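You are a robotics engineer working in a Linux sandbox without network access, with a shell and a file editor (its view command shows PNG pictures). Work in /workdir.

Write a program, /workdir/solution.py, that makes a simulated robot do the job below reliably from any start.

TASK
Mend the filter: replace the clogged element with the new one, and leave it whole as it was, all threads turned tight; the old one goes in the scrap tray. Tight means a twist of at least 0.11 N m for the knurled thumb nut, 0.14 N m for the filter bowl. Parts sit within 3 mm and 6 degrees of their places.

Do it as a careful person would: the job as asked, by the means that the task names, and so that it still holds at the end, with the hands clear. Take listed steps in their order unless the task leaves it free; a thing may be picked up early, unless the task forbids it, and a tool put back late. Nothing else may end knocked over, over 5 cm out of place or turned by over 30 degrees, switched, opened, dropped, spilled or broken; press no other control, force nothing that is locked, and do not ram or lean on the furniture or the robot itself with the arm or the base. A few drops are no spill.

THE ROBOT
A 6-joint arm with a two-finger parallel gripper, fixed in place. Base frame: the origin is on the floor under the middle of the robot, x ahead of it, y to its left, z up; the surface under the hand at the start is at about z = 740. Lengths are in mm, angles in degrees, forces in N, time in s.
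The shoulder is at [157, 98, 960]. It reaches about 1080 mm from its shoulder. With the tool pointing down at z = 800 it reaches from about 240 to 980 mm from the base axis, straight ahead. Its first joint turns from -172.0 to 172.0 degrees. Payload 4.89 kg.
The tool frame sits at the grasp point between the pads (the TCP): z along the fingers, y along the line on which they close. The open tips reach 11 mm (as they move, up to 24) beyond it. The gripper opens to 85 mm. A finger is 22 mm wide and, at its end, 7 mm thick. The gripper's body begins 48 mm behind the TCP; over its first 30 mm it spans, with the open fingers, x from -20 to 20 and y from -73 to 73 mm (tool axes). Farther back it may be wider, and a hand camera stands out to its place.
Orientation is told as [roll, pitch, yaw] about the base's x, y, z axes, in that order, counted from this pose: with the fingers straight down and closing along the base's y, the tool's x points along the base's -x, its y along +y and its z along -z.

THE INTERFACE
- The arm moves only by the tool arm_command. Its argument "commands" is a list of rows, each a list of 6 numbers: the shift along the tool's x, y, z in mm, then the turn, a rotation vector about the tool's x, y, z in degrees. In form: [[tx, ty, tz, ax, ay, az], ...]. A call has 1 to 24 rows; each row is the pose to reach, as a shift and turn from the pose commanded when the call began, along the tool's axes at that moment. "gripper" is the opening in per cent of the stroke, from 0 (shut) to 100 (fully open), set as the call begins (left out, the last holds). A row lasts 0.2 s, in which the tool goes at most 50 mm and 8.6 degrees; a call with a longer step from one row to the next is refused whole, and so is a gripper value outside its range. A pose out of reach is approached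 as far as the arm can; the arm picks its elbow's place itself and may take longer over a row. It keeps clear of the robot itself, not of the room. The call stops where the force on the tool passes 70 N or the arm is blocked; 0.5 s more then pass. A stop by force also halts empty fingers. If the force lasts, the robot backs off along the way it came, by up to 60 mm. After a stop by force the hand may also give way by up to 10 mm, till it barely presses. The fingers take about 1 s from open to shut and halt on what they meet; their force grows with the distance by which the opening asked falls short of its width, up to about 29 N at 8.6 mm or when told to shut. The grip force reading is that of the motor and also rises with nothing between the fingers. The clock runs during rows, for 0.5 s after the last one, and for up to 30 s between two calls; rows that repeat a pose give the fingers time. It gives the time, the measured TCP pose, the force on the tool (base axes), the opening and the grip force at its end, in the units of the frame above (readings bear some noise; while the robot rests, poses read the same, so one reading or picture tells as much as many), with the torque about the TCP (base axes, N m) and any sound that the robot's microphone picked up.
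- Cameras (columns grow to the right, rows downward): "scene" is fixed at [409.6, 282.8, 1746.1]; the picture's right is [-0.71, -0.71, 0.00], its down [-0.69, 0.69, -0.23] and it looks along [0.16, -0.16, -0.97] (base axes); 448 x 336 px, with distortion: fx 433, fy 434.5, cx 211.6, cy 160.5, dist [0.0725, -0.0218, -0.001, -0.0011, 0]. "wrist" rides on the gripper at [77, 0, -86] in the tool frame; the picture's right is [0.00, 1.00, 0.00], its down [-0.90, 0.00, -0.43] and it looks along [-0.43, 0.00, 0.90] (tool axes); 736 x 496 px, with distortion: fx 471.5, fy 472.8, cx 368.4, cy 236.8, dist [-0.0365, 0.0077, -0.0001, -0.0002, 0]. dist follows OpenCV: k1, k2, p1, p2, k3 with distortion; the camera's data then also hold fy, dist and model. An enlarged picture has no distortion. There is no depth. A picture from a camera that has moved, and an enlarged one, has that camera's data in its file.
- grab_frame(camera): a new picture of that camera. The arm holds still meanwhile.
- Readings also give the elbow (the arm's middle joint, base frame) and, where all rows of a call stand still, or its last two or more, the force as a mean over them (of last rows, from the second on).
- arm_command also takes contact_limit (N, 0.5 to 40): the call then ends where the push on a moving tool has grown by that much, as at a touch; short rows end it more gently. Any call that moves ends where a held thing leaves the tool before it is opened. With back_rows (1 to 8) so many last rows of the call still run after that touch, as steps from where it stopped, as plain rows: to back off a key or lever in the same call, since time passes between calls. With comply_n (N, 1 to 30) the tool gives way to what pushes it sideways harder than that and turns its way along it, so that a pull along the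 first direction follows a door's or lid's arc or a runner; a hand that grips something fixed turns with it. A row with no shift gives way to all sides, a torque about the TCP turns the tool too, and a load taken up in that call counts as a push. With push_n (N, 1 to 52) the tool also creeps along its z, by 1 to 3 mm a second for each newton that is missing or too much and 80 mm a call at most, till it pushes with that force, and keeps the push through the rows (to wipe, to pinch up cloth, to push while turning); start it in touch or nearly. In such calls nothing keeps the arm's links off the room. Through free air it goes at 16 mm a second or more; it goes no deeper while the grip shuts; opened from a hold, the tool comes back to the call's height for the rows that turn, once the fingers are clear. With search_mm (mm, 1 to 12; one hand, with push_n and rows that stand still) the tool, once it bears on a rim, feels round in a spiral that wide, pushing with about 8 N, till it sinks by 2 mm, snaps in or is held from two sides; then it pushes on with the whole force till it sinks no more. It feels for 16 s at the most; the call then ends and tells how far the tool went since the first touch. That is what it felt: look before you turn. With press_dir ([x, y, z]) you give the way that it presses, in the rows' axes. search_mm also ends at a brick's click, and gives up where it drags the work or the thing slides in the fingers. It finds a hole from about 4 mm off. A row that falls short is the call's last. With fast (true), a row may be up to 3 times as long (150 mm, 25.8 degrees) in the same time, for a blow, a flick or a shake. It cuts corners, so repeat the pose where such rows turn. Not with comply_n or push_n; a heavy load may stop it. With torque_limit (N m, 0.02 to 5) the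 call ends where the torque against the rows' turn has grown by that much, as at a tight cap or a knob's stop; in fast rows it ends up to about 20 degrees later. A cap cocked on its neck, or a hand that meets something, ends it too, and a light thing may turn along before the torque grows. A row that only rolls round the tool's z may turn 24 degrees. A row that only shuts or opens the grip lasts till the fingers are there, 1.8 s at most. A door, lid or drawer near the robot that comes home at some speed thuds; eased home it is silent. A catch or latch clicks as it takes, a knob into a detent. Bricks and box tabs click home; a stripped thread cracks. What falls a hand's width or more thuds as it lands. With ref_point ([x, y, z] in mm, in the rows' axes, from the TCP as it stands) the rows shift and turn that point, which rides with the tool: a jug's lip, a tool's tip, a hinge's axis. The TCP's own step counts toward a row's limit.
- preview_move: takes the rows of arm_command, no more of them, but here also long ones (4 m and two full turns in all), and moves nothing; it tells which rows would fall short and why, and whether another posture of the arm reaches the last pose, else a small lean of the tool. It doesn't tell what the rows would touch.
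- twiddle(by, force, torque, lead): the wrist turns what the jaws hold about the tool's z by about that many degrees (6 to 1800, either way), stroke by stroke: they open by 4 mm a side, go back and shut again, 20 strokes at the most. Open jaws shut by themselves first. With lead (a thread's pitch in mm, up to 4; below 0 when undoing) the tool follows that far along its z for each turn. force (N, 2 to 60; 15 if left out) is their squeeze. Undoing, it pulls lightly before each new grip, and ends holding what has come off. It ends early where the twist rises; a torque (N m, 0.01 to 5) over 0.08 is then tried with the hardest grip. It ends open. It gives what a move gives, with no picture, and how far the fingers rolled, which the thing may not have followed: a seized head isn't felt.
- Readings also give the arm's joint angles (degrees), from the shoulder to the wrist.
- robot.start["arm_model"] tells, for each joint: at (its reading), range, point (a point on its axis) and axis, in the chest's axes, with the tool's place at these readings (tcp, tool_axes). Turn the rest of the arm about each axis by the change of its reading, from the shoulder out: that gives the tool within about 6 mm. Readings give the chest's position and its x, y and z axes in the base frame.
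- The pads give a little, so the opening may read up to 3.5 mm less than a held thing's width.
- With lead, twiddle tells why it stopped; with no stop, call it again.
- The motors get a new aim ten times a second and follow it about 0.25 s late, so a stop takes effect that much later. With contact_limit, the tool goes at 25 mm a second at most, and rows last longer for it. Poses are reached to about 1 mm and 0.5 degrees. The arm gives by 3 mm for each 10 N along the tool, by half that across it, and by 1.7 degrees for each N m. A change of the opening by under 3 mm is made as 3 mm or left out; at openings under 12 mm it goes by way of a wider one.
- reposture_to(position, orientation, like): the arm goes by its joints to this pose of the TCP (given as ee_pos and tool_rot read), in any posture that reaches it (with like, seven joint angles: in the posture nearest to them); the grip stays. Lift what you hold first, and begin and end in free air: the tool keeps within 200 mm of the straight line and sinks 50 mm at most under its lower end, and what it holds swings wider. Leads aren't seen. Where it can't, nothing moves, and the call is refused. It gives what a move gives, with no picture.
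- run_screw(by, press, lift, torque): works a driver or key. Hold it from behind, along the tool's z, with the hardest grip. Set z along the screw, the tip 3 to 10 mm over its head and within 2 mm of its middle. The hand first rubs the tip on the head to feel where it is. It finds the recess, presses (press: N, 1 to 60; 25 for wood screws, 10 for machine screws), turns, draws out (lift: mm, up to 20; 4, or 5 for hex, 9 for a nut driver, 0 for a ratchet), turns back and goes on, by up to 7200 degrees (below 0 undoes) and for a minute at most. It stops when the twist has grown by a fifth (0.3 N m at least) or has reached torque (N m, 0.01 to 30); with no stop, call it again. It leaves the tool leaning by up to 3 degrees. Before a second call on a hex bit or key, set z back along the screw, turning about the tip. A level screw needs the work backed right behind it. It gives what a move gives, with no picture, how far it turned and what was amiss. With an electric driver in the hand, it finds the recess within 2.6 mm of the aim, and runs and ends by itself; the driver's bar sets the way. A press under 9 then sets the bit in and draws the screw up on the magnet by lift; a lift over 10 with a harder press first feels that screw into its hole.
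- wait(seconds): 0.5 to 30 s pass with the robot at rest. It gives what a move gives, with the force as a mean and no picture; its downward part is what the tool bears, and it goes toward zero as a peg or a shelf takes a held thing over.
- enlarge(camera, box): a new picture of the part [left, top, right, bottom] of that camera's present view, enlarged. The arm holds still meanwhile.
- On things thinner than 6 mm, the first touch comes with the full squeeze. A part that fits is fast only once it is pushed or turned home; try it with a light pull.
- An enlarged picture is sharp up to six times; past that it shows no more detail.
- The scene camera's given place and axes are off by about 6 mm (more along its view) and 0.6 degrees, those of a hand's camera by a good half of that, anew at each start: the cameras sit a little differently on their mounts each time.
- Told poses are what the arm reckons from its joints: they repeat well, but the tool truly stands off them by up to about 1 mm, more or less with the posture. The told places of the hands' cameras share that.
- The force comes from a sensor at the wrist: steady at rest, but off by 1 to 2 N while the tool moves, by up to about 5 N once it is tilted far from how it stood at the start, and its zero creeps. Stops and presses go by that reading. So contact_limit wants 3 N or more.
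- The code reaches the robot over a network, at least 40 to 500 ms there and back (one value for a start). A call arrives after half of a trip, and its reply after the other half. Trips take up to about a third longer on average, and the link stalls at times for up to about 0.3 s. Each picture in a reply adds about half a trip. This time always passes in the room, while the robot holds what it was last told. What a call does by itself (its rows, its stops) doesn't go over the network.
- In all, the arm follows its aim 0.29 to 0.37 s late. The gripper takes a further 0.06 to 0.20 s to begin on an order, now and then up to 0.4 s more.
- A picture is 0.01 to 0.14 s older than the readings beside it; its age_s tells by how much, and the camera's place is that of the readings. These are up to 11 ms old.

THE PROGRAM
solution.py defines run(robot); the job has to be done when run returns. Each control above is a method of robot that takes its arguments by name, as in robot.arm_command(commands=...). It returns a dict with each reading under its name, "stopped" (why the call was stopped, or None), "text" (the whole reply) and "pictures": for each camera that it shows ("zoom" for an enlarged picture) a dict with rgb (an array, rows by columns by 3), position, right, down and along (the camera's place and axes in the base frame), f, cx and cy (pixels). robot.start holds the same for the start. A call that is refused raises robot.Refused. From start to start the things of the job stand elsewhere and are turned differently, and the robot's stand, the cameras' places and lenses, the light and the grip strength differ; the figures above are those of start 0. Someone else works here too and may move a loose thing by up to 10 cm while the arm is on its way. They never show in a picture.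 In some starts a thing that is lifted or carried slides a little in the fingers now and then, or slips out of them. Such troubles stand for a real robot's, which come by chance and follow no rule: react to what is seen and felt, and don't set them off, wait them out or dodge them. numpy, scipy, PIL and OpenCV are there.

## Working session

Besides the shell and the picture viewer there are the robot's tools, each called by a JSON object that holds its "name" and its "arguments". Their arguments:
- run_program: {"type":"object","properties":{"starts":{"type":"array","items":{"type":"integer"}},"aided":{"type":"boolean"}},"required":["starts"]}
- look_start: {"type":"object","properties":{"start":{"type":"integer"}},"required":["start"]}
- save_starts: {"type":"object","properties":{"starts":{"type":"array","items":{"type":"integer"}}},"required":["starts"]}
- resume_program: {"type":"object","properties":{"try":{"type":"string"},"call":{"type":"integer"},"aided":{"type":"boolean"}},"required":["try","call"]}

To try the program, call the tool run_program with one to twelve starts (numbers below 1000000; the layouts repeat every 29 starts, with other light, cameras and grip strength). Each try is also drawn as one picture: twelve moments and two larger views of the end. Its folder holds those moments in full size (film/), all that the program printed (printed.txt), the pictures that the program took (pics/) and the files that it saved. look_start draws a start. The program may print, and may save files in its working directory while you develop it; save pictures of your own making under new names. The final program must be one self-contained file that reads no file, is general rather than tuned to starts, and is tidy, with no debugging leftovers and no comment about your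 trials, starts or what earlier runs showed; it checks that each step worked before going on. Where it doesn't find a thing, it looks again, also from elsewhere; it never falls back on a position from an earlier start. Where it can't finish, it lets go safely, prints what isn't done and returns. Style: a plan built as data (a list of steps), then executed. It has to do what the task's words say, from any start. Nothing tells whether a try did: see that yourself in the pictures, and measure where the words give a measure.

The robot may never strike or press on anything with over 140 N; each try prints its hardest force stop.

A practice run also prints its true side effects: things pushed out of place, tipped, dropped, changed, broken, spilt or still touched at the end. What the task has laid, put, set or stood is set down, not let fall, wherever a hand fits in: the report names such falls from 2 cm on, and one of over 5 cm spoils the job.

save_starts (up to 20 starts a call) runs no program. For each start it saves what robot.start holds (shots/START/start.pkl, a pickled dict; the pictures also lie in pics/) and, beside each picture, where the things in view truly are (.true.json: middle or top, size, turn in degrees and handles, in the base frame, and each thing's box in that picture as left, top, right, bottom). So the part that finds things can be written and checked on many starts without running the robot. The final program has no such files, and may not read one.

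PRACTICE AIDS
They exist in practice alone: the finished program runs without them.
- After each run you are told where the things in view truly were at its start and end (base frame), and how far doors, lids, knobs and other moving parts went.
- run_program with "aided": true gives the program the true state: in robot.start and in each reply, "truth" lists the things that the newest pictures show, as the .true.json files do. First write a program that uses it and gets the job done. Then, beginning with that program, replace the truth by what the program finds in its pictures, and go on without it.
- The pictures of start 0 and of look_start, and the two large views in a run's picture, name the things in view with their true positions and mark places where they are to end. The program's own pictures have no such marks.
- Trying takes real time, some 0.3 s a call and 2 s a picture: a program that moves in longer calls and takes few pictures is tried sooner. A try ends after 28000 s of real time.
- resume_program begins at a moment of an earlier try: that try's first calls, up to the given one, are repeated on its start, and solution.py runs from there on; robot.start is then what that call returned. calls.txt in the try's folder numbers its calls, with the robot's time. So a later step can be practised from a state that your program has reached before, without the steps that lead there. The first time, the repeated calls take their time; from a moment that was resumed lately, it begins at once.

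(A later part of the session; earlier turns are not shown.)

```bash
cd /workdir; cat dev/p2_shapes.py dev/p3_vision.py
```

```text
# ---------------------------------------------------------------- the things

def circle(radius, z, centre=(0.0, 0.0)):
    angle = np.linspace(0, 2 * np.pi, int(20 + 1.6 * radius), endpoint=False)
    cos, sin = np.cos(angle), np.sin(angle)
    return (np.stack([centre[0] + radius * cos, centre[1] + radius * sin, 0 * angle + z], 1),
            np.stack([-sin, cos, 0 * angle], 1))


def line(a, b, spacing):
    a, b = np.array(a, float), np.array(b, float)
    count = max(3, int(np.linalg.norm(b - a) / spacing))
    return a + np.outer((np.arange(count) + 0.5) / count, b - a), np.tile(unit(b - a), (count, 1))


@dataclass
class Tube:
    """A cylinder on the z axis; each end may have a round hole, the upper rim a bevel."""
    radius: float
    low: float
    high: float
    holes: tuple = (0.0, 0.0)
    bevel: float = 0.0
    clear: bool = False

    def edges(self, eye):
        shoulder = self.high - self.bevel
        curves = [circle(self.radius, self.low), circle(self.radius, shoulder)]
        if self.bevel:
            curves.append(circle(self.radius - self.bevel, self.high))
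        away = np.hypot(eye[0], eye[1])
        for hole, z, side in zip(self.holes, (self.low, self.high), (-1, 1)):
            if hole and side * (eye[2] - z) > 0.15 * away:
                curves.append(circle(hole, z))
        if away > 1.2 * self.radius:
            for side in (-1, 1):
                angle = np.arctan2(eye[1], eye[0]) + side * np.arccos(self.radius / away)
                x, y = self.radius * np.cos(angle), self.radius * np.sin(angle)
                curves.append(line((x, y, self.low), (x, y, shoulder), 3.0))
        return curves

    def distance(self, points):
        """Roughly how far points lie outside; below zero inside."""
        beside, above = np.hypot(points[..., 0], points[..., 1]) - self.radius, points[..., 2] - self.high
        return np.maximum.reduce([beside, above, self.low - points[..., 2], (beside + above + self.bevel) / 2])


@dataclass
class Block:
    """A box about the z axis, with rounded corners and round marks (x, y, radius) on top."""
    length: float
    width: float
    low: float
    high: float
    corner: float = 3.0
    marks: tuple = ()
    clear: bool = False

    def edges(self, eye):
        x, y, c = self.length / 2, self.width / 2, self.corner
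        curves = [circle(radius, self.high, centre) for *centre, radius in self.marks]
        for z, side in itertools.product((self.low, self.high), (-1, 1)):
            curves += [line((c - x, side * y, z), (x - c, side * y, z), 3.0),
                       line((side * x, c - y, z), (side * x, y - c, z), 3.0)]
        return curves

    def distance(self, points):
        beside = np.abs(points[..., :2]) - [self.length / 2, self.width / 2]
        return np.maximum(beside.max(-1), np.maximum(self.low - points[..., 2], points[..., 2] - self.high))


SIGHT_STEPS = np.array([1.0, 2.5, 5, 9, 14, 20, 28, 38, 50, 64, 80, 100, 125])


def visible_edges(shape, eye, screens=()):
    """Points and tangents of a shape's edges that can be seen from `eye`, all in its own frame."""
    curves = [curve for solid in shape for curve in solid.edges(eye)]
    points, tangents = (np.vstack(column) for column in zip(*curves))
    sight = points[:, None] + SIGHT_STEPS[:, None] * unit(eye - points)[:, None]
    seen = np.ones(len(points), bool)
    for solid in (*shape, *screens):
        if not solid.clear:
            seen &= solid.distance(sight).min(1) > -0.1
    return points[seen], tangents[seen]



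@dataclass(eq=False)
class Thing:
    """Something to be found. It is spotted by a patch of `colour`, `size` across, at `mark`.

    A colour is red and blue against green, and lightness, all as logarithms of their ratio
    to the table's; `tolerance` is how much each may differ.
    """
    name: str
    shape: tuple
    colour: tuple
    tolerance: tuple
    mark: tuple
    size: float

    def attitudes(self):
        """The ways in which it may rest, each with the height of its origin."""
        return [(turn("z", yaw), 0.0) for yaw in range(-180, 180, 6)]


@dataclass(eq=False)
class Part(Thing):
    """A round part of the filter, with its origin in the middle of its foot."""
    seat: float = 0.0           # height of its foot over the table when it is fitted
    hold: float = 0.0           # height of the TCP over its foot when it is held
    pocket: tuple = ()          # its place on the board
    two_ended: bool = True      # either end may be the foot
    lead: float = 0.0           # its thread's pitch
    thread: float = 0.0         # how far above the seat its thread begins to bear
    tight: float = 0.0          # the least twist that counts as tight, N m

    @property
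    def radius(self):
        return max(solid.radius for solid in self.shape)

    @property
    def height(self):
        return max(solid.high for solid in self.shape)

    @property
    def gape(self):
        """The opening with which the fingers go round it."""
        return 2 * self.radius + 14

    def attitudes(self):
        headings = range(-90, 90 if self.two_ended else 270, 15)
        return [(np.eye(3), 0.0)] + [(turn("yz", [90, yaw]), self.radius) for yaw in headings]


POCKETS = {"guard": (-70, 40, 29.5), "bowl": (0, 40, 26), "baffle": (-70, -40, 19.5), "nut": (-5, -40, 12.5),
           "front": (65, -40, 15.5), "rear": (65, 40, 15.5)}
POCKET_DEPTH = 2.0
BLUE = dict(colour=(-0.72, 0.57, -0.7), tolerance=(0.25, 0.16, 0.5))
ROD = Tube(3, 46, 112)
ELEMENT = dict(shape=(Tube(14, 0, 38, (9, 9)),), mark=(0, 0, 19), size=28, seat=56, hold=38)

SCREWS = tuple((x, y, 5.2) for x in (-54.3, 54.3) for y in (-39.3, 39.3))
HEAD = Thing("filter head", (Block(127.5, 97.4, 11, 12, 3, SCREWS), Block(60.5, 60.5, 12, 46, 4)),
             mark=(48, 0, 28), size=9, **BLUE)
BOARD = Thing("service board", (Block(220, 160, 0, 14, 9, tuple(POCKETS.values())),),
              (-0.43, 0.12, -0.48), (0.08, 0.05, 0.3), (0, 0, 14), 170)
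TRAY = Thing("scrap tray", (Block(110, 110, 0, 25, 7),), (0.55, -0.48, -0.25), (0.12, 0.18, 0.35), (0, 0, 12), 110)
GUARD = Part("bowl guard", (Tube(28, 0, 84, (25, 7), 3),), (-0.04, 0.05, -0.65), (0.05, 0.05, 0.3), (0, 0, 42), 56,
             seat=46, hold=64, pocket=POCKETS["guard"], two_ended=False)
BOWL = Part("filter bowl", (Tube(4.4, 77, 92), Tube(24.3, 0, 3, clear=True), Tube(24.5, 0, 68, clear=True)),
            (-0.1, 0.08, -2.0), (0.25, 0.25, 0.5), (0, 0, 85), 10,
            seat=46, hold=66, pocket=POCKETS["bowl"], two_ended=False, lead=1.5, thread=3.9, tight=0.14)
NUT = Part("thumb nut", (Tube(11, 0, 13, (3.7, 3.7)),), (0.17, -0.48, -0.7), (0.08, 0.15, 0.7), (0, 0, 8), 22,
           seat=105, hold=27, pocket=POCKETS["nut"], lead=1.0, thread=6.2, tight=0.11)
BAFFLE = Part("baffle", (Tube(18, 0, 11, (3.8, 3.8)),), mark=(0, 0, 8), size=36,
              seat=94, hold=26, pocket=POCKETS["baffle"], **BLUE)
OLD = Part("clogged element", colour=(0.22, -0.26, -1.0), tolerance=(0.1, 0.1, 0.5), **ELEMENT)
NEW = Part("new element", colour=(0.025, -0.05, 0.2), tolerance=(0.03, 0.028, 0.3),
           pocket=POCKETS["front"], **ELEMENT)


def rims(shape):
    return np.vstack([points for solid in shape for points, _ in solid.edges(np.zeros(3))])


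def stacked(parts):
    """The solids of parts that are fitted, in the head's frame."""
    return tuple(replace(solid, low=solid.low + part.seat, high=solid.high + part.seat)
                 for part in parts for solid in part.shape)


# ---------------------------------------------------------------- seeing

MOUNT_SPREAD = np.array([3.0, 3.0, 3.0, 0.006, 0.006, 0.006])


def camera_pose(picture):
    return Pose(np.array(picture["position"], float),
                np.array([picture["right"], picture["down"], picture["along"]], float).T)


class View:
    """A picture with its camera; `mount` corrects how the camera sits (3 shifts, 3 turns)."""

    def __init__(self, picture, mount, hand, opening):
        self.told = camera_pose(picture)
        self.hand = hand
        self.set_mount(mount)
        self.focus = np.array([picture["f"], picture.get("fy", picture["f"])])
        self.centre = np.array([picture["cx"], picture["cy"]])
        self.lens = np.array(picture.get("dist", np.zeros(5)), float)
        self.rgb = cv2.GaussianBlur(picture["rgb"].astype(np.float32), (0, 0), 0.9)
        self.tone = np.sqrt(self.rgb + 8.0)
        dx, dy = (cv2.Sobel(self.tone, cv2.CV_32F, *order, scale=0.125) for order in ((1, 0), (0, 1)))
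        self.tensor = np.dstack([(dx * dx).sum(2), (dx * dy).sum(2), (dy * dy).sum(2)])
        self.noise = max(float(np.median(self.tensor[..., 0] + self.tensor[..., 2])), 1e-3)
        self.free = np.ones(self.rgb.shape[:2], np.uint8)
        for box in finger_boxes(opening):
            self.hide(hand(grid(*box)))

    def set_mount(self, mount):
        self.camera = Pose(self.told(mount[:3]), self.told.axes @ spin(mount[3:]))

    def hide(self, corners):
        hull = cv2.convexHull(self.pixels(corners).round().astype(np.int32))
        cv2.fillConvexPoly(self.free, hull, 0)
        cv2.polylines(self.free, [hull], True, 0, 9)

    def pixels(self, points):
        local = self.camera.local(points)
        flat = np.clip(local[..., :2] / np.maximum(local[..., 2:], 1.0), -1.5, 1.5)
        x, y = flat[..., 0], flat[..., 1]
        k1, k2, p1, p2, k3 = self.lens
        r = x * x + y * y
        scale = 1 + r * (k1 + r * (k2 + r * k3))
        bent = np.stack([x * scale + 2 * p1 * x * y + p2 * (r + 2 * x * x),
                         y * scale + p1 * (r + 2 * y * y) + 2 * p2 * x * y], -1)
        return bent * self.focus + self.centre

    def along_sight(self, point, z):
        """Where the line of sight through a point meets the height z."""
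        ray = point - self.camera.origin
        return self.camera.origin + ray * (z - self.camera.origin[2]) / ray[2]

    def scale_at(self, point):
        """Pixels per mm."""
        return self.focus[0] / max(self.camera.local(point)[2], 1.0)

    @staticmethod
    def sample(image, pixels):
        places = pixels.astype(np.float32).reshape(-1, pixels.shape[-2], 2)
        found = cv2.remap(image, places, None, cv2.INTER_LINEAR, borderMode=cv2.BORDER_CONSTANT)
        return found.reshape(pixels.shape[:-1] + image.shape[2:])

    def shows(self, points):
        pixels = self.pixels(points)
        inside = ((pixels > 3) & (pixels < np.array(self.free.shape[::-1]) - 4)).all(-1)
        return inside & (self.sample(self.free, pixels) > 0)

    def outline(self, shape, pose, screens=()):
        """Visible edge points, their pixels and normals there, and the share that is in the picture."""
        points, tangents = visible_edges(shape, pose.local(self.camera.origin), screens)
        points, tangents = pose(points), tangents @ pose.axes.T
        shown = self.shows(points)
        points, tangents = points[shown], tangents[shown]
        pixels = self.pixels(points)
        normals = unit(self.pixels(points + 0.1 * tangents) - pixels)[:, ::-1] * [1, -1]
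        return points, pixels, normals, float(shown.mean())

    def edge_support(self, pixels, normals, tensor):
        """From 0 to 1: how clearly an edge runs through each pixel across its normal."""
        xx, xy, yy = np.moveaxis(self.sample(tensor, pixels), -1, 0)
        nx, ny = normals.T
        across = nx * nx * xx + 2 * nx * ny * xy + ny * ny * yy
        return (across / (xx + yy + 4 * self.noise)).clip(0, 1) ** 2

    def nearest_edges(self, pixels, normals, reach):
        """Offset along each normal to the likeliest edge within reach, and its weight."""
        steps = np.arange(-reach - 1.0, reach + 1.01, 0.5)
        tones = self.sample(self.tone, pixels[:, None] + steps[:, None] * normals[:, None])
        energy = ((tones[:, 2:] - tones[:, :-2]) ** 2).sum(2)
        steps = steps[1:-1]
        peaks = (energy[:, 1:-1] >= energy[:, :-2]) & (energy[:, 1:-1] > energy[:, 2:])
        merit = peaks * energy[:, 1:-1] ** 0.25 * np.exp(-0.7 * (steps[1:-1] / reach) ** 2)
        best = merit.argmax(1) + 1
        before, peak, after = (np.sqrt(energy[np.arange(len(best)), best + k]) for k in (-1, 0, 1))
        nudge = 0.25 * (before - after) / np.minimum(before - 2 * peak + after, -1e-9)
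        weight = peaks.any(1) * peak ** 2 / (peak ** 2 + 8 * self.noise)
        return steps[best] + nudge.clip(-0.5, 0.5), weight

    def match(self, shape, pose, screens=()):
        """From 0 to 1: how well the shape's edges show in the picture."""
        _, pixels, normals, share = self.outline(shape, pose, screens)
        if share < 0.25:
            return 0.0
        return float(self.edge_support(pixels, normals, self.tensor).mean()) * min(1.0, share / 0.5)

    def likeness(self, thing, pixels, table_colour):
        """From 0 to 1: how much these pixels have the thing's colour."""
        ratio = np.log((self.sample(self.rgb, pixels) + 6) / (table_colour + 6))
        colour = np.stack([ratio[..., 0] - ratio[..., 1], ratio[..., 2] - ratio[..., 1], ratio.mean(-1)], -1)
        unlike = (((colour - thing.colour) / thing.tolerance) ** 2).sum(-1)
        return np.exp(-unlike / 2).astype(np.float32) * self.sample(self.free, pixels)

    def plan(self, z, cells=200):
        """A level grid of points over what the picture shows, and its spacing."""
        middle = self.along_sight(self.camera([0, 0, 1]), z)
        spacing = 0.9 * np.linalg.norm(middle - self.camera.origin) / cells
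        steps = spacing * np.arange(-cells, cells + 1)
        return middle + np.stack(np.broadcast_arrays(steps[:, None], steps, 0.0), -1), spacing

    def patches(self, thing, table_colour):
        """Places that have the colour of the thing's mark, the most distinct first."""
        plan, spacing = self.plan(TABLE + 20, 200 if thing.size < 50 else 70)
        likeness = self.likeness(thing, self.pixels(plan), table_colour)
        blur = thing.size / spacing / 3
        peaks = cv2.GaussianBlur(likeness, (0, 0), blur) - cv2.GaussianBlur(likeness, (0, 0), 3 * blur)
        tops = (peaks >= cv2.dilate(peaks, np.ones((2 * int(2 * blur) + 1,) * 2))) & (peaks > 0.03)
        return plan[tops][np.argsort(-peaks[tops])]

    def scan(self, shape, poses, reach, step, screens=()):
        """Shift each pose over a grid (`reach` along its own axes); the three that suit the edges best."""
        shifts = grid(*(steps_within(most, step) for most in reach))
        blur = 0.3 * step * self.scale_at(poses[0].origin)
        tensor = cv2.GaussianBlur(self.tensor * self.free[..., None], (0, 0), blur)
        found = []
        for pose in poses:
            points, _, normals, share = self.outline(shape, pose, screens)
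            if share > 0.2:
                some = slice(None, None, len(points) // 130 + 1)
                pixels = self.pixels(points[some] + (shifts @ pose.axes.T)[:, None])
                scores = self.edge_support(pixels, normals[some], tensor).mean(1)
                found.append((scores.max(), Pose(pose(shifts[scores.argmax()]), pose.axes)))
        return [pose for _, pose in sorted(found, key=lambda item: -item[0])[:3]]


def fit(shape, start, views, spread, reaches=(6, 4, 2.5, 2), screens=(), mount=None):
    """Move a shape till its edges lie on those of the pictures.

    `spread` tells how far it may be from `start`: mm along and degrees about its own axes.
    If `mount` is given, the camera's mounting is fitted too, in place.
    """
    spread = np.r_[spread[:3], np.radians(spread[3:]), MOUNT_SPREAD * (mount is not None)]
    stiffness = np.diag(1 / np.maximum(spread, 1e-6) ** 2)
    pose, own = start, start.axes
    for reach in reaches:
        rows, gaps, weights = [], [], []
        for view in views:
            points, pixels, normals, _ = view.outline(shape, pose, screens)
            if len(points) < 8:
                continue
            gap, weight = view.nearest_edges(pixels, normals, reach)
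            pull = np.stack([((view.pixels(points + 0.1 * axis) - pixels) * normals).sum(1) * 10
                             for axis in np.eye(3)], 1)
            camera = view.camera
            rows.append(np.hstack([pull @ own, np.cross(points - pose.origin, pull) @ own, -pull @ camera.axes,
                                   -np.cross(points - camera.origin, pull) @ camera.axes]))
            gaps.append(gap)
            weights.append(weight)
        if not rows:
            break
        rows, gaps, weights = np.vstack(rows), np.concatenate(gaps), np.concatenate(weights)
        moved = np.r_[start.local(pose.origin), Rotation.from_matrix(own.T @ pose.axes).as_rotvec(),
                      np.zeros(6) if mount is None else mount]
        change = np.zeros(12)
        for tolerance in (reach, reach / 2, reach / 3, reach / 4):
            trusted = rows.T * (0.5 * weights / (1 + ((gaps - rows @ change) / tolerance) ** 2) ** 2)
            change = np.linalg.solve(trusted @ rows + stiffness, trusted @ gaps - stiffness @ moved)
        pose = Pose(pose.origin + own @ change[:3], spin(own @ change[3:6]) @ pose.axes)
        if mount is not None:
            mount += change[6:]
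            for view in views:
                view.set_mount(mount)
    return pose
```

```bash
cd /workdir; cat dev/p4_bench.py dev/p6_plan.py dev/spy.py
```

```text
# ---------------------------------------------------------------- the bench

SEEN = 0.42         # the least score at which a thing counts as found
SURE = 0.6          # the score above which nothing better is sought
FLAT = 8.0
LEVEL = (6, 6, 0, 0, 0, 6)


def spread_for(thing, pose):
    """How freely a thing that rests like this may be fitted."""
    if not isinstance(thing, Part):
        return LEVEL
    return (6, 6, 0.3, 0.3, 0.3, 0) if pose.tilt < 45 else (0.5, 6, 6, 12, 1, 0)


class Bench:
    """Where the things are, as far as the pictures have shown."""

    def __init__(self):
        self.places = {}
        self.fitted = [OLD, BAFFLE, NUT, BOWL, GUARD]
        self.table_colour = None
        self.leaflet = None

    def take_in(self, views):
        """Learn the table's colour and the ground that the leaflet covers: the one large white area."""
        self.table_colour = np.median(np.vstack([view.rgb[view.free > 0] for view in views]), 0)
        paper = []
        for view in views:
            plan, spacing = view.plan(TABLE)
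            white = cv2.blur(view.likeness(NEW, view.pixels(plan), self.table_colour), (3, 3)) > 0.5
            _, labels, stats, _ = cv2.connectedComponentsWithStats(white.astype(np.uint8))
            paper.append(plan[white & (stats[labels, cv2.CC_STAT_AREA] * spacing ** 2 > 3500)][:, :2])
        paper = np.vstack(paper)
        self.leaflet = ConvexHull(paper).equations if len(paper) else np.array([[0.0, 0.0, 1e3]])

    def off_leaflet(self, points):
        """How far points lie off the leaflet, which leans back from the edge of its ground."""
        beside = (points[:, :2] @ self.leaflet[:, :2].T + self.leaflet[:, 2]).max(1)
        return 0.94 * beside + 0.33 * (points[:, 2] - TABLE)

    def seat_of(self, part):
        return self.places[HEAD] @ Pose(part.seat * UP)

    def floor_under(self, point, radius):
        """The height at which a part of this radius would rest."""
        for thing, height in ((BOARD, 14.0), (TRAY, 4.0), (HEAD, 12.0)):
            if thing in self.places:
                spot, block = self.places[thing].local(point), thing.shape[0]
                if block.distance(at_height(spot, block.high)) <= 0:
                    sunk = thing is BOARD and any(flat_distance(spot, pocket) < pocket[2] - radius + 1.0
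                                                  for pocket in POCKETS.values())
                    return TABLE + height - POCKET_DEPTH * sunk
        return TABLE

    def score(self, thing, pose, view):
        """From 0 to 1: how well edges and colour agree with the thing being there."""
        if thing is HEAD:
            return view.match(thing.shape, pose, stacked(self.fitted))
        rim = view.pixels(pose(rims(thing.shape[:1])))
        rim = cv2.convexHull(rim.astype(np.float32))[:, 0]
        middle = (rim.min(0) + rim.max(0)) / 2
        inside, outside = (view.likeness(thing, middle + scale * (rim - middle), self.table_colour).mean()
                           for scale in (0.8, 1.5))
        return view.match(thing.shape, pose) * float(np.clip((inside - outside) / 0.25, 0, 1))

    def settle(self, thing, guesses, view, reach):
        """The best fit within reach of some guessed poses, and its score."""
        screens = stacked(self.fitted) if thing is HEAD else ()
        found = [(0.0, guesses[0])]
        for standing in (True, False):
            alike = [pose for pose in guesses if (pose.tilt < 45) == standing]
            if alike:
                box = (reach, reach, 0) if standing else (0, reach, reach)
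                for start in view.scan(thing.shape, alike, box, reach / 5, screens):
                    pose = fit(thing.shape, start, [view], spread_for(thing, start), screens=screens)
                    found.append((self.score(thing, pose, view), pose))
        return max(found, key=lambda item: item[0])

    def guesses_at(self, thing, patch, view):
        """The poses in which the thing would show its mark at this patch."""
        floors = {TABLE}
        if isinstance(thing, Part):
            floors = {self.floor_under(patch + offset, np.inf) for offset in grid((-15, 0, 15), (-15, 0, 15), (0,))}
        return [Pose(view.along_sight(patch, floor + rest + (axes @ thing.mark)[2]) - axes @ thing.mark, axes)
                for floor in floors for axes, rest in thing.attitudes()]

    def search(self, thing, view):
        """Look for a thing all over a picture: the score and pose of what is most like it."""
        patches = view.patches(thing, self.table_colour)
        patches = patches[self.off_leaflet(patches) > 12][:2 if thing.size > 100 else 5]
        found = [self.settle(thing, self.guesses_at(thing, patch, view), view, max(10.0, 0.22 * thing.size))
                 for patch in patches]
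        return max(found, key=lambda item: item[0], default=(0.0, None))

    def sight(self, thing, view, least=SEEN):
        """Update a thing's place from a picture: where it was last, else anywhere. True if it shows."""
        score, pose = self.settle(thing, [self.places[thing]], view, 5.0) if thing in self.places else (0.0, None)
        if score < SURE:
            other_score, other_pose = self.search(thing, view)
            if other_score > score + 0.08:
                score, pose = other_score, other_pose
        if score >= least:
            self.places[thing] = pose
        return score >= least

    def loose_parts(self):
        return [thing for thing in self.places if isinstance(thing, Part)]

    def room(self, points, ignored):
        """How near points come to anything. Flat ground counts as farther, since fingers work close to it."""
        gaps = [points[:, 2] - TABLE + FLAT, self.off_leaflet(points)]
        for thing, pose in self.places.items():
            if thing is not ignored:
                shape = thing.shape + (ROD, *stacked(self.fitted)) * (thing is HEAD)
                gaps += [solid.distance(pose.local(points)) + FLAT * (solid.high < 15 and thing in (HEAD, BOARD))
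                         for solid in shape]
        return float(np.min(gaps))

    def spots(self, part):
        """Where a part might be stood: its own pocket first, then the others, then the table by the tray."""
        board, tray = self.places[BOARD], self.places[TRAY]
        pockets = sorted(POCKETS.values(), key=lambda pocket: (pocket != part.pocket, pocket[2]))
        spots = [board(at_height(pocket, 0)) for pocket in pockets if abs(pocket[2] - part.radius - 0.25) > 1.0]
        away = unit(tray.origin - self.places[HEAD].origin) * [0, 1, 0]
        spots += [tray.origin + distance * unit(away) for distance in (140, 230)]
        return [at_height(spot, self.floor_under(spot, part.radius)) for spot in spots]


# ---------------------------------------------------------------- the plan

PLAN = [
    ("look over the bench", Job.survey),
    ("measure the filter", Job.measure_filter),
    ("stand the new element ready", Job.make_ready, NEW),
    ("pull off the guard", Job.park, GUARD),
    ("unscrew the bowl", Job.park, BOWL),
    ("unscrew the thumb nut", Job.park, NUT),
    ("lift off the baffle", Job.park, BAFFLE),
    ("put the clogged element in the scrap tray", Job.scrap, OLD),
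    ("fit the new element", Job.put_on, NEW),
    ("fit the baffle", Job.put_on, BAFFLE),
    ("screw the thumb nut tight", Job.put_on, NUT),
    ("screw the bowl tight", Job.put_on, BOWL),
    ("push the guard home", Job.put_on, GUARD),
    ("take the hand away", Job.withdraw),
]
ATTEMPTS = 7


def carry_out(job, name, action, *arguments):
    """Try a step till it works. False if it never does."""
    trouble = None
    for _ in range(ATTEMPTS):
        try:
            if trouble:
                job.recover(trouble)
            action(job, *arguments)
            return True
        except (Trouble, job.robot.Refused) as error:
            trouble = error
            print(f"{name}: {error}")
    return False


def run(robot):
    job = Job(robot)
    for index, step in enumerate(PLAN):
        if not carry_out(job, *step):
            carry_out(job, "let go safely", Job.give_up)
            print("Not done:", "; ".join(name for name, *_ in PLAN[index:]))
            return
    print("The filter is mended.")


# ---- development wrapper: logs calls, keeps pictures with truth
import pickle as _pk, time as _time, traceback as _tb, sys as _sys, copy as _copy
class Spy:
    SKIP=('clock','ee_pos','tool_rot','contact_force','torque','gripper_width','grip_force','joint angles','elbow','chest position','chest axes',"joints allow a turn about the tool's z of",'mean force')
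    def __init__(s, robot):
        s.r = robot; s.start = robot.start; s.Refused = robot.Refused; s.last = robot.start; s.n = 0; s.tag = ''; s.job = None; s.depth = 0
        s.f = open('log.txt', 'w'); s.T = {}; s.note(robot.start)
        if 'wrist' not in s.start['pictures']:
            s.start = dict(s.start); s.start['pictures'] = robot.grab_frame(camera='wrist')['pictures']; s.n += 1
    def say(s, *a): print(' ' * s.depth, *a, file=s.f, flush=True)
    def note(s, r):
        for t in r.get('truth') or []:
            if 'centre' not in t or 'yaw' not in t or 'mailer' in t['name']: continue
            o = s.T.get(t['name'])
            if o is None or np.abs(np.subtract(o['centre'], t['centre'])).max() > 0.5 or o['tilt'] != t['tilt']:
                s.say('      TRUE', t['name'], *[int(v) for v in t['centre']], 'yaw', int(t['yaw']), 'tilt', t['tilt'])
            s.T[t['name']] = t
    def state(s):
        j = s.job
        if j is None: return None
        P = lambda p: None if p is None else (p.origin, p.axes)
        return dict(mount=j.mount.copy(), held=j.held and j.held.name, grasp=P(j.grasp), spun=j.spun, places={t.name: P(p) for t, p in j.bench.places.items()},
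                    fitted=[p.name for p in j.bench.fitted], white=j.bench.table_colour, leaflet=j.bench.leaflet, hfc=P(j.hand_from_camera), width=j.arm.held_width)
    def __getattr__(s, name):
        def call(**k):
            r = getattr(s.r, name)(**k); s.n += 1
            if 'ee_pos' in r:
                s.last = r
                s.say(s.n, f"t{r['clock']:.0f}", *r['ee_pos'], 'r', *r['tool_rot'], 'F', *np.round(r.get('mean force', r['contact_force']), 1), 'T', r['torque'][2], 'w', r['gripper_width'],
                      *[l.split('; the commanded')[0].replace('the force on the tool changed by as much as was asked', 'touch') for l in r['text'].split('\n') if l.split(':')[0] not in s.SKIP])
            for cam, pic in r['pictures'].items():
                pic = dict(pic); pic['png'] = cv2.imencode('.png', pic.pop('rgb'))[1]
                tag = s.tag + '_' + _sys._getframe(3).f_code.co_name if s.job else s.tag
                s.note(r)
                _pk.dump(dict(pic=pic, tag=tag, p=s.last['ee_pos'], rot=s.last['tool_rot'], w=s.last['gripper_width'], truth=r.get('truth'), T=dict(s.T), state=s.state()), open(f'snap_{s.n:03d}_{tag}.pkl', 'wb'))
                s.say(s.n, 'PIC', tag)
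            s.note(r)
            return r
        return call
def _fmt(x):
    if isinstance(x, Thing): return x.name
    if isinstance(x, Pose): return f"[{x.origin[0]:.1f} {x.origin[1]:.1f} {x.origin[2]:.1f} tilt {x.tilt:.0f} yaw {heading(x.axes[:, 0] if x.tilt < 45 else x.axis):.0f}]"
    if isinstance(x, Aim): return f"<{x.point[0]:.1f} {x.point[1]:.1f} {x.point[2]:.1f} y{x.yaw:.0f} p{x.pitch:.1f}>"
    if isinstance(x, tuple): return '(' + ' '.join(map(_fmt, x)) + ')'
    if isinstance(x, (float, np.floating)): return f'{x:.2f}'
    if isinstance(x, View) or callable(x) or isinstance(x, list): return '.'
    return str(x)
def restore(job, st):
    things = {t.name: t for t in (HEAD, BOARD, TRAY, GUARD, BOWL, NUT, BAFFLE, OLD, NEW)}
    A = lambda p: Pose(np.array(p[0]), np.array(p[1]))
    job.mount = np.array(st['mount']); job.held = things.get(st['held']); job.grasp = st['grasp'] and A(st['grasp']); job.spun = st['spun']
    job.bench.places = {things[n]: A(p) for n, p in st['places'].items()}; job.bench.fitted = [things[n] for n in st['fitted']]
    job.bench.table_colour = np.array(st['white']); job.bench.leaflet = np.array(st['leaflet']); job.arm.held_width = st['width']; job.hand_from_camera = A(st['hfc'])
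def watch(robot):
    s = Spy(robot)
    def wrap_(cls, name, before=True, after=None):
        f = getattr(cls, name)
        def g(self, *a, **k):
            if before: s.say('>', name, *map(_fmt, a))
            s.depth += 1
            try: r = f(self, *a, **k)
            except Exception as e:
                s.say('!', name, repr(e)); raise
            finally: s.depth -= 1
            if after: s.say('<', name, *[_fmt(x) for x in after(self, a, r)])
            return r
        setattr(cls, name, g)
    for n in ('find', 'pick_up', 'set_down', 'unscrew', 'take_off', 'screw_on', 'tighten', 'push_home', 'recover'): wrap_(Job, n)
    wrap_(Job, 'look', False)
    for n in ('offer', 'shows_fitted'): wrap_(Job, n, True, lambda j, a, r: [r])
    wrap_(Job, 'best_grasp', False, lambda j, a, r: [r[0], j.merit(r[0], a[0])])
    wrap_(Job, 'measure_grasp', False, lambda j, a, r: [j.held, *j.grasp.origin, 'lean', j.aim_to_stand(0 * UP, 0).pitch, 'match', a[0].match(j.held.shape, a[0].hand @ j.grasp)])
    wrap_(Bench, 'sight', False, lambda b, a, r: [a[0], r, b.places.get(a[0]), b.score(a[0], b.places[a[0]], a[1]) if a[0] in b.places else None])
    init = Job.__init__
    def init2(self, r): init(self, r); s.job = self
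    Job.__init__ = init2
    co = carry_out
    def co2(job, name, action, *a):
        s.tag = (action.__name__ + '-' + (a[0].name.split()[-1 if a[0] not in (OLD, NEW) else 0] if a else '')); s.say('=====', name, 'at call', s.n, 'cpu', round(_time.process_time()), 'mount', np.round(job.mount * [1, 1, 1, 57.3, 57.3, 57.3], 2))
        _pk.dump(s.state(), open(f'state_{s.n:03d}.pkl', 'wb'))
        try: return co(job, name, action, *a)
        except Exception:
            s.say(_tb.format_exc()); raise
    globals()['carry_out'] = co2
    return s
_run = run
def run(robot):
    _run(watch(robot))
```

```bash
cd /workdir; cat dev/p5_job.py
```

```text
# ---------------------------------------------------------------- the work

CRUISE = TABLE + 153            # the hand and its load pass over everything at this height
AMPLE = 10.0                    # room beyond this does not count in choosing a pose
YAWS = np.arange(-150.0, 151.0, 10.0)
LOOKOUTS = [Aim(np.array([x, y, z], float), yaw, 5) for x, y, z, yaw in (
    (620, 30, 1130, 0), (620, 400, 1130, 0), (720, 230, 1130, 0), (480, 230, 1130, 0), (600, 560, 1100, 40),
    (640, -200, 1130, -30), (700, 330, 1060, 90), (740, 60, 1060, -90))]


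class Job:
    def __init__(self, robot):
        self.robot = robot
        self.arm = Arm(robot)
        self.bench = Bench()
        self.mount = np.zeros(6)
        self.hand_from_camera = camera_pose(robot.start["pictures"]["wrist"]).inverse @ self.arm.hand
        self.held = None        # the part in the fingers,
        self.grasp = None       # its pose in the tool frame,
        self.spun = 0.0         # and its heading less the tool's

    # -- getting about and looking

    def cruise(self):
        """The height of the TCP at which the hand can go anywhere."""
        return CRUISE + max(24.0, self.held.hold if self.held else 0.0)

    def go(self, aim, **options):
        if self.arm.move(aim, **options):
            raise Trouble("the arm was stopped on its way")

    def travel(self, aim, opening=None):
        """Go to a pose by way of the height at which nothing is in the way."""
        here = self.arm.aim
        if flat_distance(here.point, aim.point) > 15 or max(abs(here.yaw - aim.yaw), abs(here.pitch - aim.pitch)) > 8:
            height = max(self.cruise(), aim.point[2])
            if here.point[2] < height - 2:
                self.go(here.at(height).within_reach())
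            if aim.point[2] < height:
                self.go(aim.at(height).within_reach(), opening=opening)
        self.go(aim, rest=1, opening=opening)
        self.arm.tare()

    def feel(self, aim, step=1.5, limit=3.0):
        """Move slowly to a pose. True if something was touched on the way."""
        return self.arm.move(aim, step=step, contact_limit=limit)

    def look(self):
        """A picture from the hand. What is held is measured in it, and then left out of it."""
        picture = self.robot.grab_frame(camera="wrist")["pictures"]["wrist"]
        view = View(picture, self.mount, camera_pose(picture) @ self.hand_from_camera, self.arm.opening)
        if self.held:
            self.measure_grasp(view)
            view.hide((view.hand @ self.grasp)(rims(self.held.shape)))
        return view

    def find(self, thing):
        """Look for a thing from above its last place, and then from all round the bench."""
        near = [Aim(at_height(self.bench.places[thing].origin, 1030))] if thing in self.bench.places else []
        for aim in near + LOOKOUTS:
            self.travel(aim.within_reach(), None if self.held else STROKE)
            if self.bench.sight(thing, self.look(), 0.5):
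                return
        raise Trouble(f"the {thing.name} is nowhere to be seen")

    def line_up(self, thing, aim_for, opening=None):
        """Go to the pose that `aim_for` gives for a thing, till a look from there shows it unmoved."""
        for _ in range(5):
            aim = aim_for()
            self.travel(aim.within_reach(), opening)
            view = self.look()
            if not self.bench.sight(thing, view):
                self.find(thing)
                continue
            for part in self.bench.loose_parts():
                if part is not thing and view.shows(self.bench.places[part](rims(part.shape))).mean() > 0.6:
                    self.bench.sight(part, view, SURE)
            if flat_distance(aim_for().point, aim.point) < 8:
                return view
        raise Trouble(f"the {thing.name} does not keep still")

    def merit(self, aim, part, load=None):
        """How good a pose is for taking or leaving a part: by its room, its reach and a straight wrist."""
        points = aim.hand(hand_points(part.gape))
        room = self.bench.room(points, part)
        if load is not None:
            room = min(room, self.bench.room(load + 0.1 * UP + POCKET_DEPTH * UP, part))
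        wrist = abs(self.arm.yaw_for_wrist(aim.point, 0) - aim.yaw)
        return min(room, AMPLE, spare_reach(aim.hand) + AMPLE, WRIST_END - wrist) - abs(aim.yaw) / 100

    # -- holding

    def close_on(self, part, pose, aim):
        """Shut the fingers on a part that is at `pose`."""
        self.arm.grip(0)
        if abs(self.arm.opening - 2 * part.radius) > 3.5:
            self.arm.grip(part.gape)
            raise Trouble(f"the fingers did not close squarely on the {part.name}")
        self.note_held(part, pose, aim)

    def note_held(self, part, pose, aim):
        inside = aim.hand.inverse @ pose
        lean = np.degrees(np.arctan2(inside.axis[0], inside.axis[2]))
        self.held, self.grasp = part, Pose(inside.origin * [1, 0, 1], turn("y", lean))
        self.spun = heading(pose.axes[:, 1]) - 90.0 - aim.yaw
        self.arm.held_width = self.arm.opening
        self.bench.places.pop(part, None)

    def held_pose(self):
        return self.arm.hand @ self.grasp @ Pose(0 * UP, turn("z", self.spun))

    def let_go(self):
        part, pose = self.held, self.held_pose()
        self.arm.grip(part.gape)
        self.held = None
        return pose

    def measure_grasp(self, view):
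        """See how the held part sits in the fingers; it may have slid along them or swung."""
        shape, before = self.held.shape, view.hand @ self.grasp
        steady = fit(shape, before, [view], (2, 0.3, 0.2, 0.2, 0.2, 0), (5, 3, 2))
        pinch = Pose(view.hand([0, 0, 12]), view.hand.axes)
        swung = [pinch @ Pose(0 * UP, turn("y", angle)) @ pinch.inverse @ before for angle in steps_within(40, 4)]
        starts = [steady] + view.scan(shape, swung, (9, 0, 15), 1.0)
        fits = [fit(shape, start, [view], (3, 0.3, 3, 0.2, 5, 0), (4, 3, 2, 2)) for start in starts]
        free = max(fits, key=lambda pose: view.match(shape, pose))
        slid = view.match(shape, free) > view.match(shape, steady) + 0.06
        self.grasp = view.hand.inverse @ (free if slid else steady)

    def aim_to_stand(self, foot, yaw):
        """The pose of the tool in which the held part stands upright at `foot`."""
        axis = self.grasp.axis
        pitch = float(np.degrees(np.arctan2(axis[0], -axis[2])))
        return Aim(foot - tool_axes(yaw, pitch) @ self.grasp.origin, yaw, pitch)

    def grasps(self, part, pose):
        """The poses in which the fingers might take a loose part."""
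        if pose.tilt < 45:
            return [(Aim(pose.origin + part.hold * UP, yaw), pose) for yaw in YAWS]
        ends = [pose] + [pose @ Pose(part.height * UP, turn("y", 180))] * part.two_ended
        options = []
        for end, (pitch, about) in itertools.product(ends, ((-40, 180), (50, 0))):
            yaw = wrap(heading(end.axis) + about)
            pinch = end([0, 0, max(part.height - 18, min(part.height, 15))])
            depth = np.clip(part.radius - 8, 6, 20)
            aim = Aim(pinch - tool_axes(yaw, pitch)[:, 2] * (tip_reach(2 * part.radius) - depth), yaw, pitch)
            options += [(aim.raised(rise), end) for rise in (0, 3)]
        return options

    def best_grasp(self, part):
        options = self.grasps(part, self.bench.places[part])
        return max(options, key=lambda option: self.merit(option[0], part))

    def pick_up(self, part):
        """Take a loose part, whether it stands or lies."""
        places = self.bench.places
        views = [self.line_up(part, lambda: Aim(at_height(places[part](part.height / 2 * UP), self.cruise())), STROKE)]
        aim, _ = self.best_grasp(part)
        top = places[part](rims(part.shape))[:, 2].max()
        self.travel(aim.at(max(aim.point[2], top + 10) + 30), part.gape + 10)
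        views.append(self.look())
        before = places[part]
        if not self.bench.sight(part, views[-1]) or flat_distance(before.origin, places[part].origin) > 8:
            raise Trouble(f"the {part.name} is no longer where it was")
        lying = places[part].tilt > 45
        places[part] = fit(part.shape, places[part], views, (2, 3, 3, 8, 5, 0) if lying else (3, 3, 1, 1, 1, 0))
        aim, pose = min(self.grasps(part, places[part]),
                        key=lambda option: abs(option[0].yaw - aim.yaw) + abs(option[0].point[2] - aim.point[2]))
        self.go(aim.at(self.arm.aim.point[2] - 8), opening=part.gape)
        if self.feel(aim, 3.0) and self.arm.hand.origin[2] > aim.point[2] + 4:
            raise Trouble(f"the hand met something on its way to the {part.name}")
        self.close_on(part, pose, replace(aim, point=self.arm.hand.origin))
        self.go(self.arm.aim.raised(20), step=8)

    def set_down(self, ground, spots):
        """Stand the held part on the first of the spots that has room; `ground` is what they depend on."""
        part = self.held

        def choice():
            best = []
            for foot in spots():
                load = foot + rims(part.shape)
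                aims = [self.aim_to_stand(foot, yaw) for yaw in YAWS]
                merits = [min(self.merit(aim, part, load), AMPLE + spare_reach(aim.at(self.cruise()).hand))
                          for aim in aims]
                best.append((max(merits), aims[int(np.argmax(merits))]))
                if max(merits) > 4:
                    break
            return max(best, key=lambda item: item[0])[1]

        self.line_up(ground, lambda: choice().at(self.cruise()))
        aim = choice()
        self.travel(aim.raised(16))
        self.feel(aim.raised(6), 3.0) or self.feel(aim.raised(-6))
        if self.arm.hand.origin[2] > aim.point[2] + 4.5:
            raise Trouble(f"the {part.name} met something before it stood")
        self.bench.places[part] = self.let_go()
        self.go(self.arm.aim.raised(45), step=15)
        self.line_up(part, lambda: self.arm.aim.at(self.cruise()))

    # -- the filter

    def over_filter(self, z, yaw=0.0):
        return Aim(at_height(self.bench.places[HEAD].origin, z), yaw)

    def tug(self):
        """Pull lightly on what is held. True if it is fast."""
        low, slack = self.arm.aim, self.arm.force[2]
        self.arm.move(low.raised(2.5), step=1.3, rest=2)
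        return self.arm.force[2] < slack - 3.0

    def wind_back(self, part, z, wrist):
        """Open round a threaded part, roll the wrist to this angle and centre the hand again."""
        self.arm.roll(self.arm.wrist - wrist, opening=2 * part.radius + 9)
        self.go(self.over_filter(z, self.arm.aim.yaw))

    def unscrew(self, part, z):
        """Turn a part off its thread, stroke by stroke; it ends held."""
        for _ in range(int(1.6 * part.thread / part.lead) + 3):
            self.wind_back(part, z, WRIST_END)
            self.arm.roll(self.arm.wrist + WRIST_END, part.lead, opening=0)
            if abs(self.arm.opening - 2 * part.radius) > 3.5:
                break
            z = min(z + part.lead * 2 * WRIST_END / 360, TABLE + part.seat + part.thread + part.hold)
            if not self.tug():
                return
        self.arm.grip(part.gape)
        raise Trouble(f"the {part.name} does not come off its thread")

    def take_off(self, part):
        """Take the uppermost part off the filter."""
        self.line_up(HEAD, lambda: self.over_filter(self.cruise() + 8), part.gape)
        seat = self.bench.seat_of(part)
        aim = self.over_filter(seat.origin[2] + part.hold)
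        self.go(aim.at(max(aim.point[2], seat.origin[2] + part.height + 20) + 10))
        if self.feel(aim, 4.0) and self.arm.hand.origin[2] > aim.point[2] + 4:
            raise Trouble(f"the hand met something on its way to the {part.name}")
        if part.lead:
            self.unscrew(part, aim.point[2])
            self.note_held(part, Pose(self.arm.hand.origin - part.hold * UP), self.arm.aim)
        else:
            self.close_on(part, seat, replace(aim, point=self.arm.hand.origin))
            if self.feel(self.arm.aim.raised(10), 1.0, 13.0):
                self.let_go()
                raise Trouble(f"the {part.name} does not come off")
        self.bench.fitted.remove(part)
        self.go(self.over_filter(self.cruise(), self.arm.aim.yaw), step=12)

    def offer(self, part, yaw_for):
        """Lower the held part onto the filter till it bears; how far above its seat it then is."""
        clear = TABLE + max(solid.high for solid in (ROD, *stacked(self.bench.fitted))) + 10

        def aim_at(z):
            return self.aim_to_stand(at_height(self.bench.places[HEAD].origin, z), yaw_for())

        self.line_up(HEAD, lambda: aim_at(clear + 8))
        if not self.sits_square():
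            raise Trouble(f"the {part.name} has slid in the fingers")
        self.go(aim_at(clear - 4))
        self.feel(aim_at(TABLE + part.seat + part.thread + 7), 2.5) or self.feel(aim_at(TABLE + part.seat - 4), 1.0)
        return self.held_pose().origin[2] - TABLE - part.seat

    def sits_square(self):
        """Whether the held part is near enough to how it should be held to be fitted so."""
        lean = abs(self.aim_to_stand(0 * UP, 0).pitch)
        aside, _, deep = self.grasp.origin
        return lean < (2.5 if self.held.lead else 10) and abs(aside) < 5 and -2.5 < deep - self.held.hold < 6

    def screw_on(self, part):
        """Turn a part that bears on its thread down to its seat and tighten it."""
        travel = 360 * part.thread / part.lead
        z, turned, snug = self.arm.aim.point[2] - 0.8, 0.0, False
        self.go(self.arm.aim.at(z))
        while not snug:
            first, start = turned == 0, self.arm.wrist
            near = turned + 2 * WRIST_END > travel - 240
            snug = self.arm.roll(start - WRIST_END, part.lead, 8.0 if first or near else 15.0,
                                 self.grasp.origin * first, opening=0, torque_limit=0.08)
            turned += self.arm.wrist - start
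            z -= part.lead * (self.arm.wrist - start) / 360
            if first:
                if not self.tug():
                    raise Trouble(f"the {part.name} did not catch its thread")
                self.go(self.arm.aim.at(z))
                self.held = None
                self.bench.fitted.append(part)
                self.arm.held_width = None
            if turned > travel + 1100:
                raise Trouble(f"the {part.name} does not reach its seat")
            z = max(z, TABLE + part.seat + part.hold - 0.5)
            if not snug or self.arm.wrist > WRIST_END - 35:
                self.wind_back(part, z, 0 if snug else -WRIST_END)
        if turned < travel - 450:
            raise Trouble(f"the {part.name} binds on its thread")
        self.tighten(part)

    def tighten(self, part):
        self.arm.grip(0)
        twists = []
        while len(twists) < 14 and (not twists or twists[-1] < 1.5 * part.tight):
            self.arm.roll(-2.5, part.lead)
            twists.append(abs(self.arm.twist))
        if np.median(twists[-3:]) < 1.15 * part.tight and twists[-1] < 1.5 * part.tight:
            raise Trouble(f"the {part.name} does not get tight")

    def push_home(self, part):
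        self.feel(self.arm.aim.raised(-14), 0.7, 24.0)

    def shows_fitted(self, part, most):
        """Whether a look shows the part on the filter, at most this far above its seat."""
        view = self.line_up(HEAD, lambda: self.over_filter(self.cruise() + 8), STROKE)
        seat = self.bench.seat_of(part)
        starts = view.scan(part.shape, [seat @ Pose(most / 2 * UP)], (0, 0, most / 2 + 1), 1.0)
        poses = [fit(part.shape, start, [view], (0.4, 0.4, 3, 0.3, 0.3, 0)) for start in starts]
        return any(self.bench.score(part, pose, view) > SEEN and pose.origin[2] < seat.origin[2] + most
                   for pose in poses)

    def fetch(self, part):
        """Get a part into the hand from wherever it is."""
        if self.held is not part:
            if part in self.bench.fitted:
                self.take_off(part)
            else:
                self.pick_up(part)

    def recover(self, trouble):
        """Get the hand into the clear after a trouble, and find out where a lost part has gone."""
        lost = self.held if isinstance(trouble, Slipped) else None
        if lost:
            where = self.held_pose().origin
            self.held = None
            if lost in self.bench.fitted:
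                self.bench.fitted.remove(lost)
        elif not self.held and self.arm.opening < STROKE - 14:
            self.arm.grip(self.arm.opening + 10)
        self.arm.move(self.arm.aim.at(max(self.cruise(), self.arm.aim.point[2])).within_reach(), step=15)
        if lost:
            self.robot.wait(seconds=2.0)
            if flat_distance(where, self.bench.places[HEAD].origin) < 40 and self.shows_fitted(lost, 14):
                self.bench.fitted.append(lost)
            else:
                self.bench.places[lost] = Pose(at_height(where, self.bench.floor_under(where, lost.radius)))

    # -- the steps

    def survey(self):
        """Find the filter, the board, the tray and the new element."""
        views = []
        for aim in LOOKOUTS[:2]:
            self.travel(aim, STROKE)
            views.append(self.look())
        self.bench.take_in(views)
        for thing in (HEAD, BOARD, TRAY, NEW):
            score, pose = max((self.bench.search(thing, view) for view in views), key=lambda item: item[0])
            if score > 0.55:
                self.bench.places[thing] = pose
            else:
                self.find(thing)

    def measure_filter(self):
        """Look at the filter from all round, which also tells how the camera sits on the hand."""
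        views = [self.line_up(HEAD, lambda: self.over_filter(TABLE + 290), STROKE)]
        shape = HEAD.shape + stacked([GUARD]) + stacked([BOWL])[:1]
        for yaw in (-90, 90, 0):
            self.travel(self.over_filter(TABLE + 185, yaw))
            views.append(self.look())
            self.mount[:] = 0
            for view in views:
                view.set_mount(self.mount)
            pose = fit(shape, self.bench.places[HEAD], views, LEVEL, (16, 12, 8, 5, 3, 2, 2, 2), mount=self.mount)
            self.bench.places[HEAD] = pose
        if min(view.match(shape, pose) for view in views) < 0.55:
            self.mount[:] = 0
            raise Trouble("the views of the filter do not agree")

    def make_ready(self, part):
        """Stand the new part in its pocket if it lies, or stands where the others are to go."""
        if self.held is None:
            place = self.bench.places[part]
            taken = [other.pocket for other in self.bench.fitted if other.pocket]
            spot = self.bench.places[BOARD].local(place.origin)
            if place.tilt < 45 and all(flat_distance(spot, pocket) > pocket[2] + 45 for pocket in taken):
                return
        self.park(part)

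    def park(self, part):
        self.fetch(part)
        self.set_down(BOARD, lambda: self.bench.spots(part))
        if self.bench.places[part].tilt > 45:
            raise Trouble(f"the {part.name} fell over")

    def scrap(self, part):
        places = self.bench.places
        self.fetch(part)
        self.set_down(TRAY, lambda: [places[TRAY](4 * UP)])
        if np.abs(places[TRAY].local(places[part](part.height / 2 * UP))[:2]).max() > 42:
            raise Trouble(f"the {part.name} is not in the tray")

    def put_on(self, part):
        """Fit a part on the filter and make it fast."""
        self.fetch(part)
        if not self.sits_square():
            self.park(part)
            self.fetch(part)
        head = self.bench.places[HEAD]
        if part.lead:
            gap = self.offer(part, lambda: self.arm.yaw_for_wrist(head.origin, -WRIST_END))
        else:
            turned = wrap(heading(head.axes[:, 0]) - self.spun) * (part is GUARD)
            gap = self.offer(part, lambda: turned if abs(turned) < 135 else wrap(turned + 180))
        if gap > part.thread + (6 if part is GUARD else 2.5):
            raise Trouble(f"the {part.name} does not go onto the filter")
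        if part.lead:
            self.screw_on(part)
            self.arm.grip(part.gape)
        else:
            if part is GUARD:
                self.push_home(part)
            self.let_go()
            self.bench.fitted.append(part)
        self.go(self.arm.aim.at(self.cruise()), step=15)
        if not self.shows_fitted(part, 2.5):
            raise Trouble(f"the {part.name} is not on its seat")

    def withdraw(self):
        self.travel(LOOKOUTS[0], STROKE)

    def give_up(self):
        """Leave what is held standing on the bench, and take the hand away."""
        if self.held:
            part = self.held
            self.set_down(BOARD, lambda: self.bench.spots(part))
        self.withdraw()
```

{"name": "run_program", "arguments": {"starts": [0], "aided": true}}

```text
start 0: the program ran to its end; ended at 662 s after 337 calls; force stops 0; side effects: none; picture: runs/016_start0/film.png
truly, at the start (base frame, mm): filter head middle [686.0, 140.0, 796.0], turned -121.0 degrees; new element middle [534.0, 428.0, 773.0], turned -107.0 degrees; filter bowl middle [686.0, 140.0, 833.0], turned -121.0 degrees; bowl guard middle [686.0, 140.0, 828.0], turned -121.0 degrees; scrap tray top [549.0, -48.0, 744.0], turned -78.0 degrees; scrap tray middle [549.0, -48.0, 752.0], turned -78.0 degrees
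truly, at the end (base frame, mm): filter head middle [671.0, 141.0, 796.0], turned -121.0 degrees; new element middle [671.0, 141.0, 815.0], turned -107.0 degrees; baffle disc middle [670.0, 141.0, 839.0], turned -124.0 degrees; knurled thumb nut middle [671.0, 141.0, 851.0], turned -48.0 degrees; filter bowl middle [631.0, 425.0, 799.0], turned -61.0 degrees; bowl guard middle [627.0, 494.0, 794.0], turned -121.0 degrees; clogged element middle [549.0, -48.0, 763.0], turned -125.0 degrees; scrap tray top [549.0, -48.0, 744.0], turned -78.0 degrees; scrap tray middle [549.0, -48.0, 752.0], turned -78.0 degrees
screw the bowl tight: the filter bowl has slid in the fingers
screw the bowl tight: the filter bowl does not go onto the filter
screw the bowl tight: the filter bowl does not go onto the filter
screw the bowl tight: the filter bowl does not go onto the filter
screw the bowl tight: the filter bowl does not go onto the filter
screw the bowl tight: the filter bowl does not go onto the filter
screw the bowl tight: the filter bowl does not go onto the filter
Not done: screw the bowl tight; push the guard home; take the hand away
```

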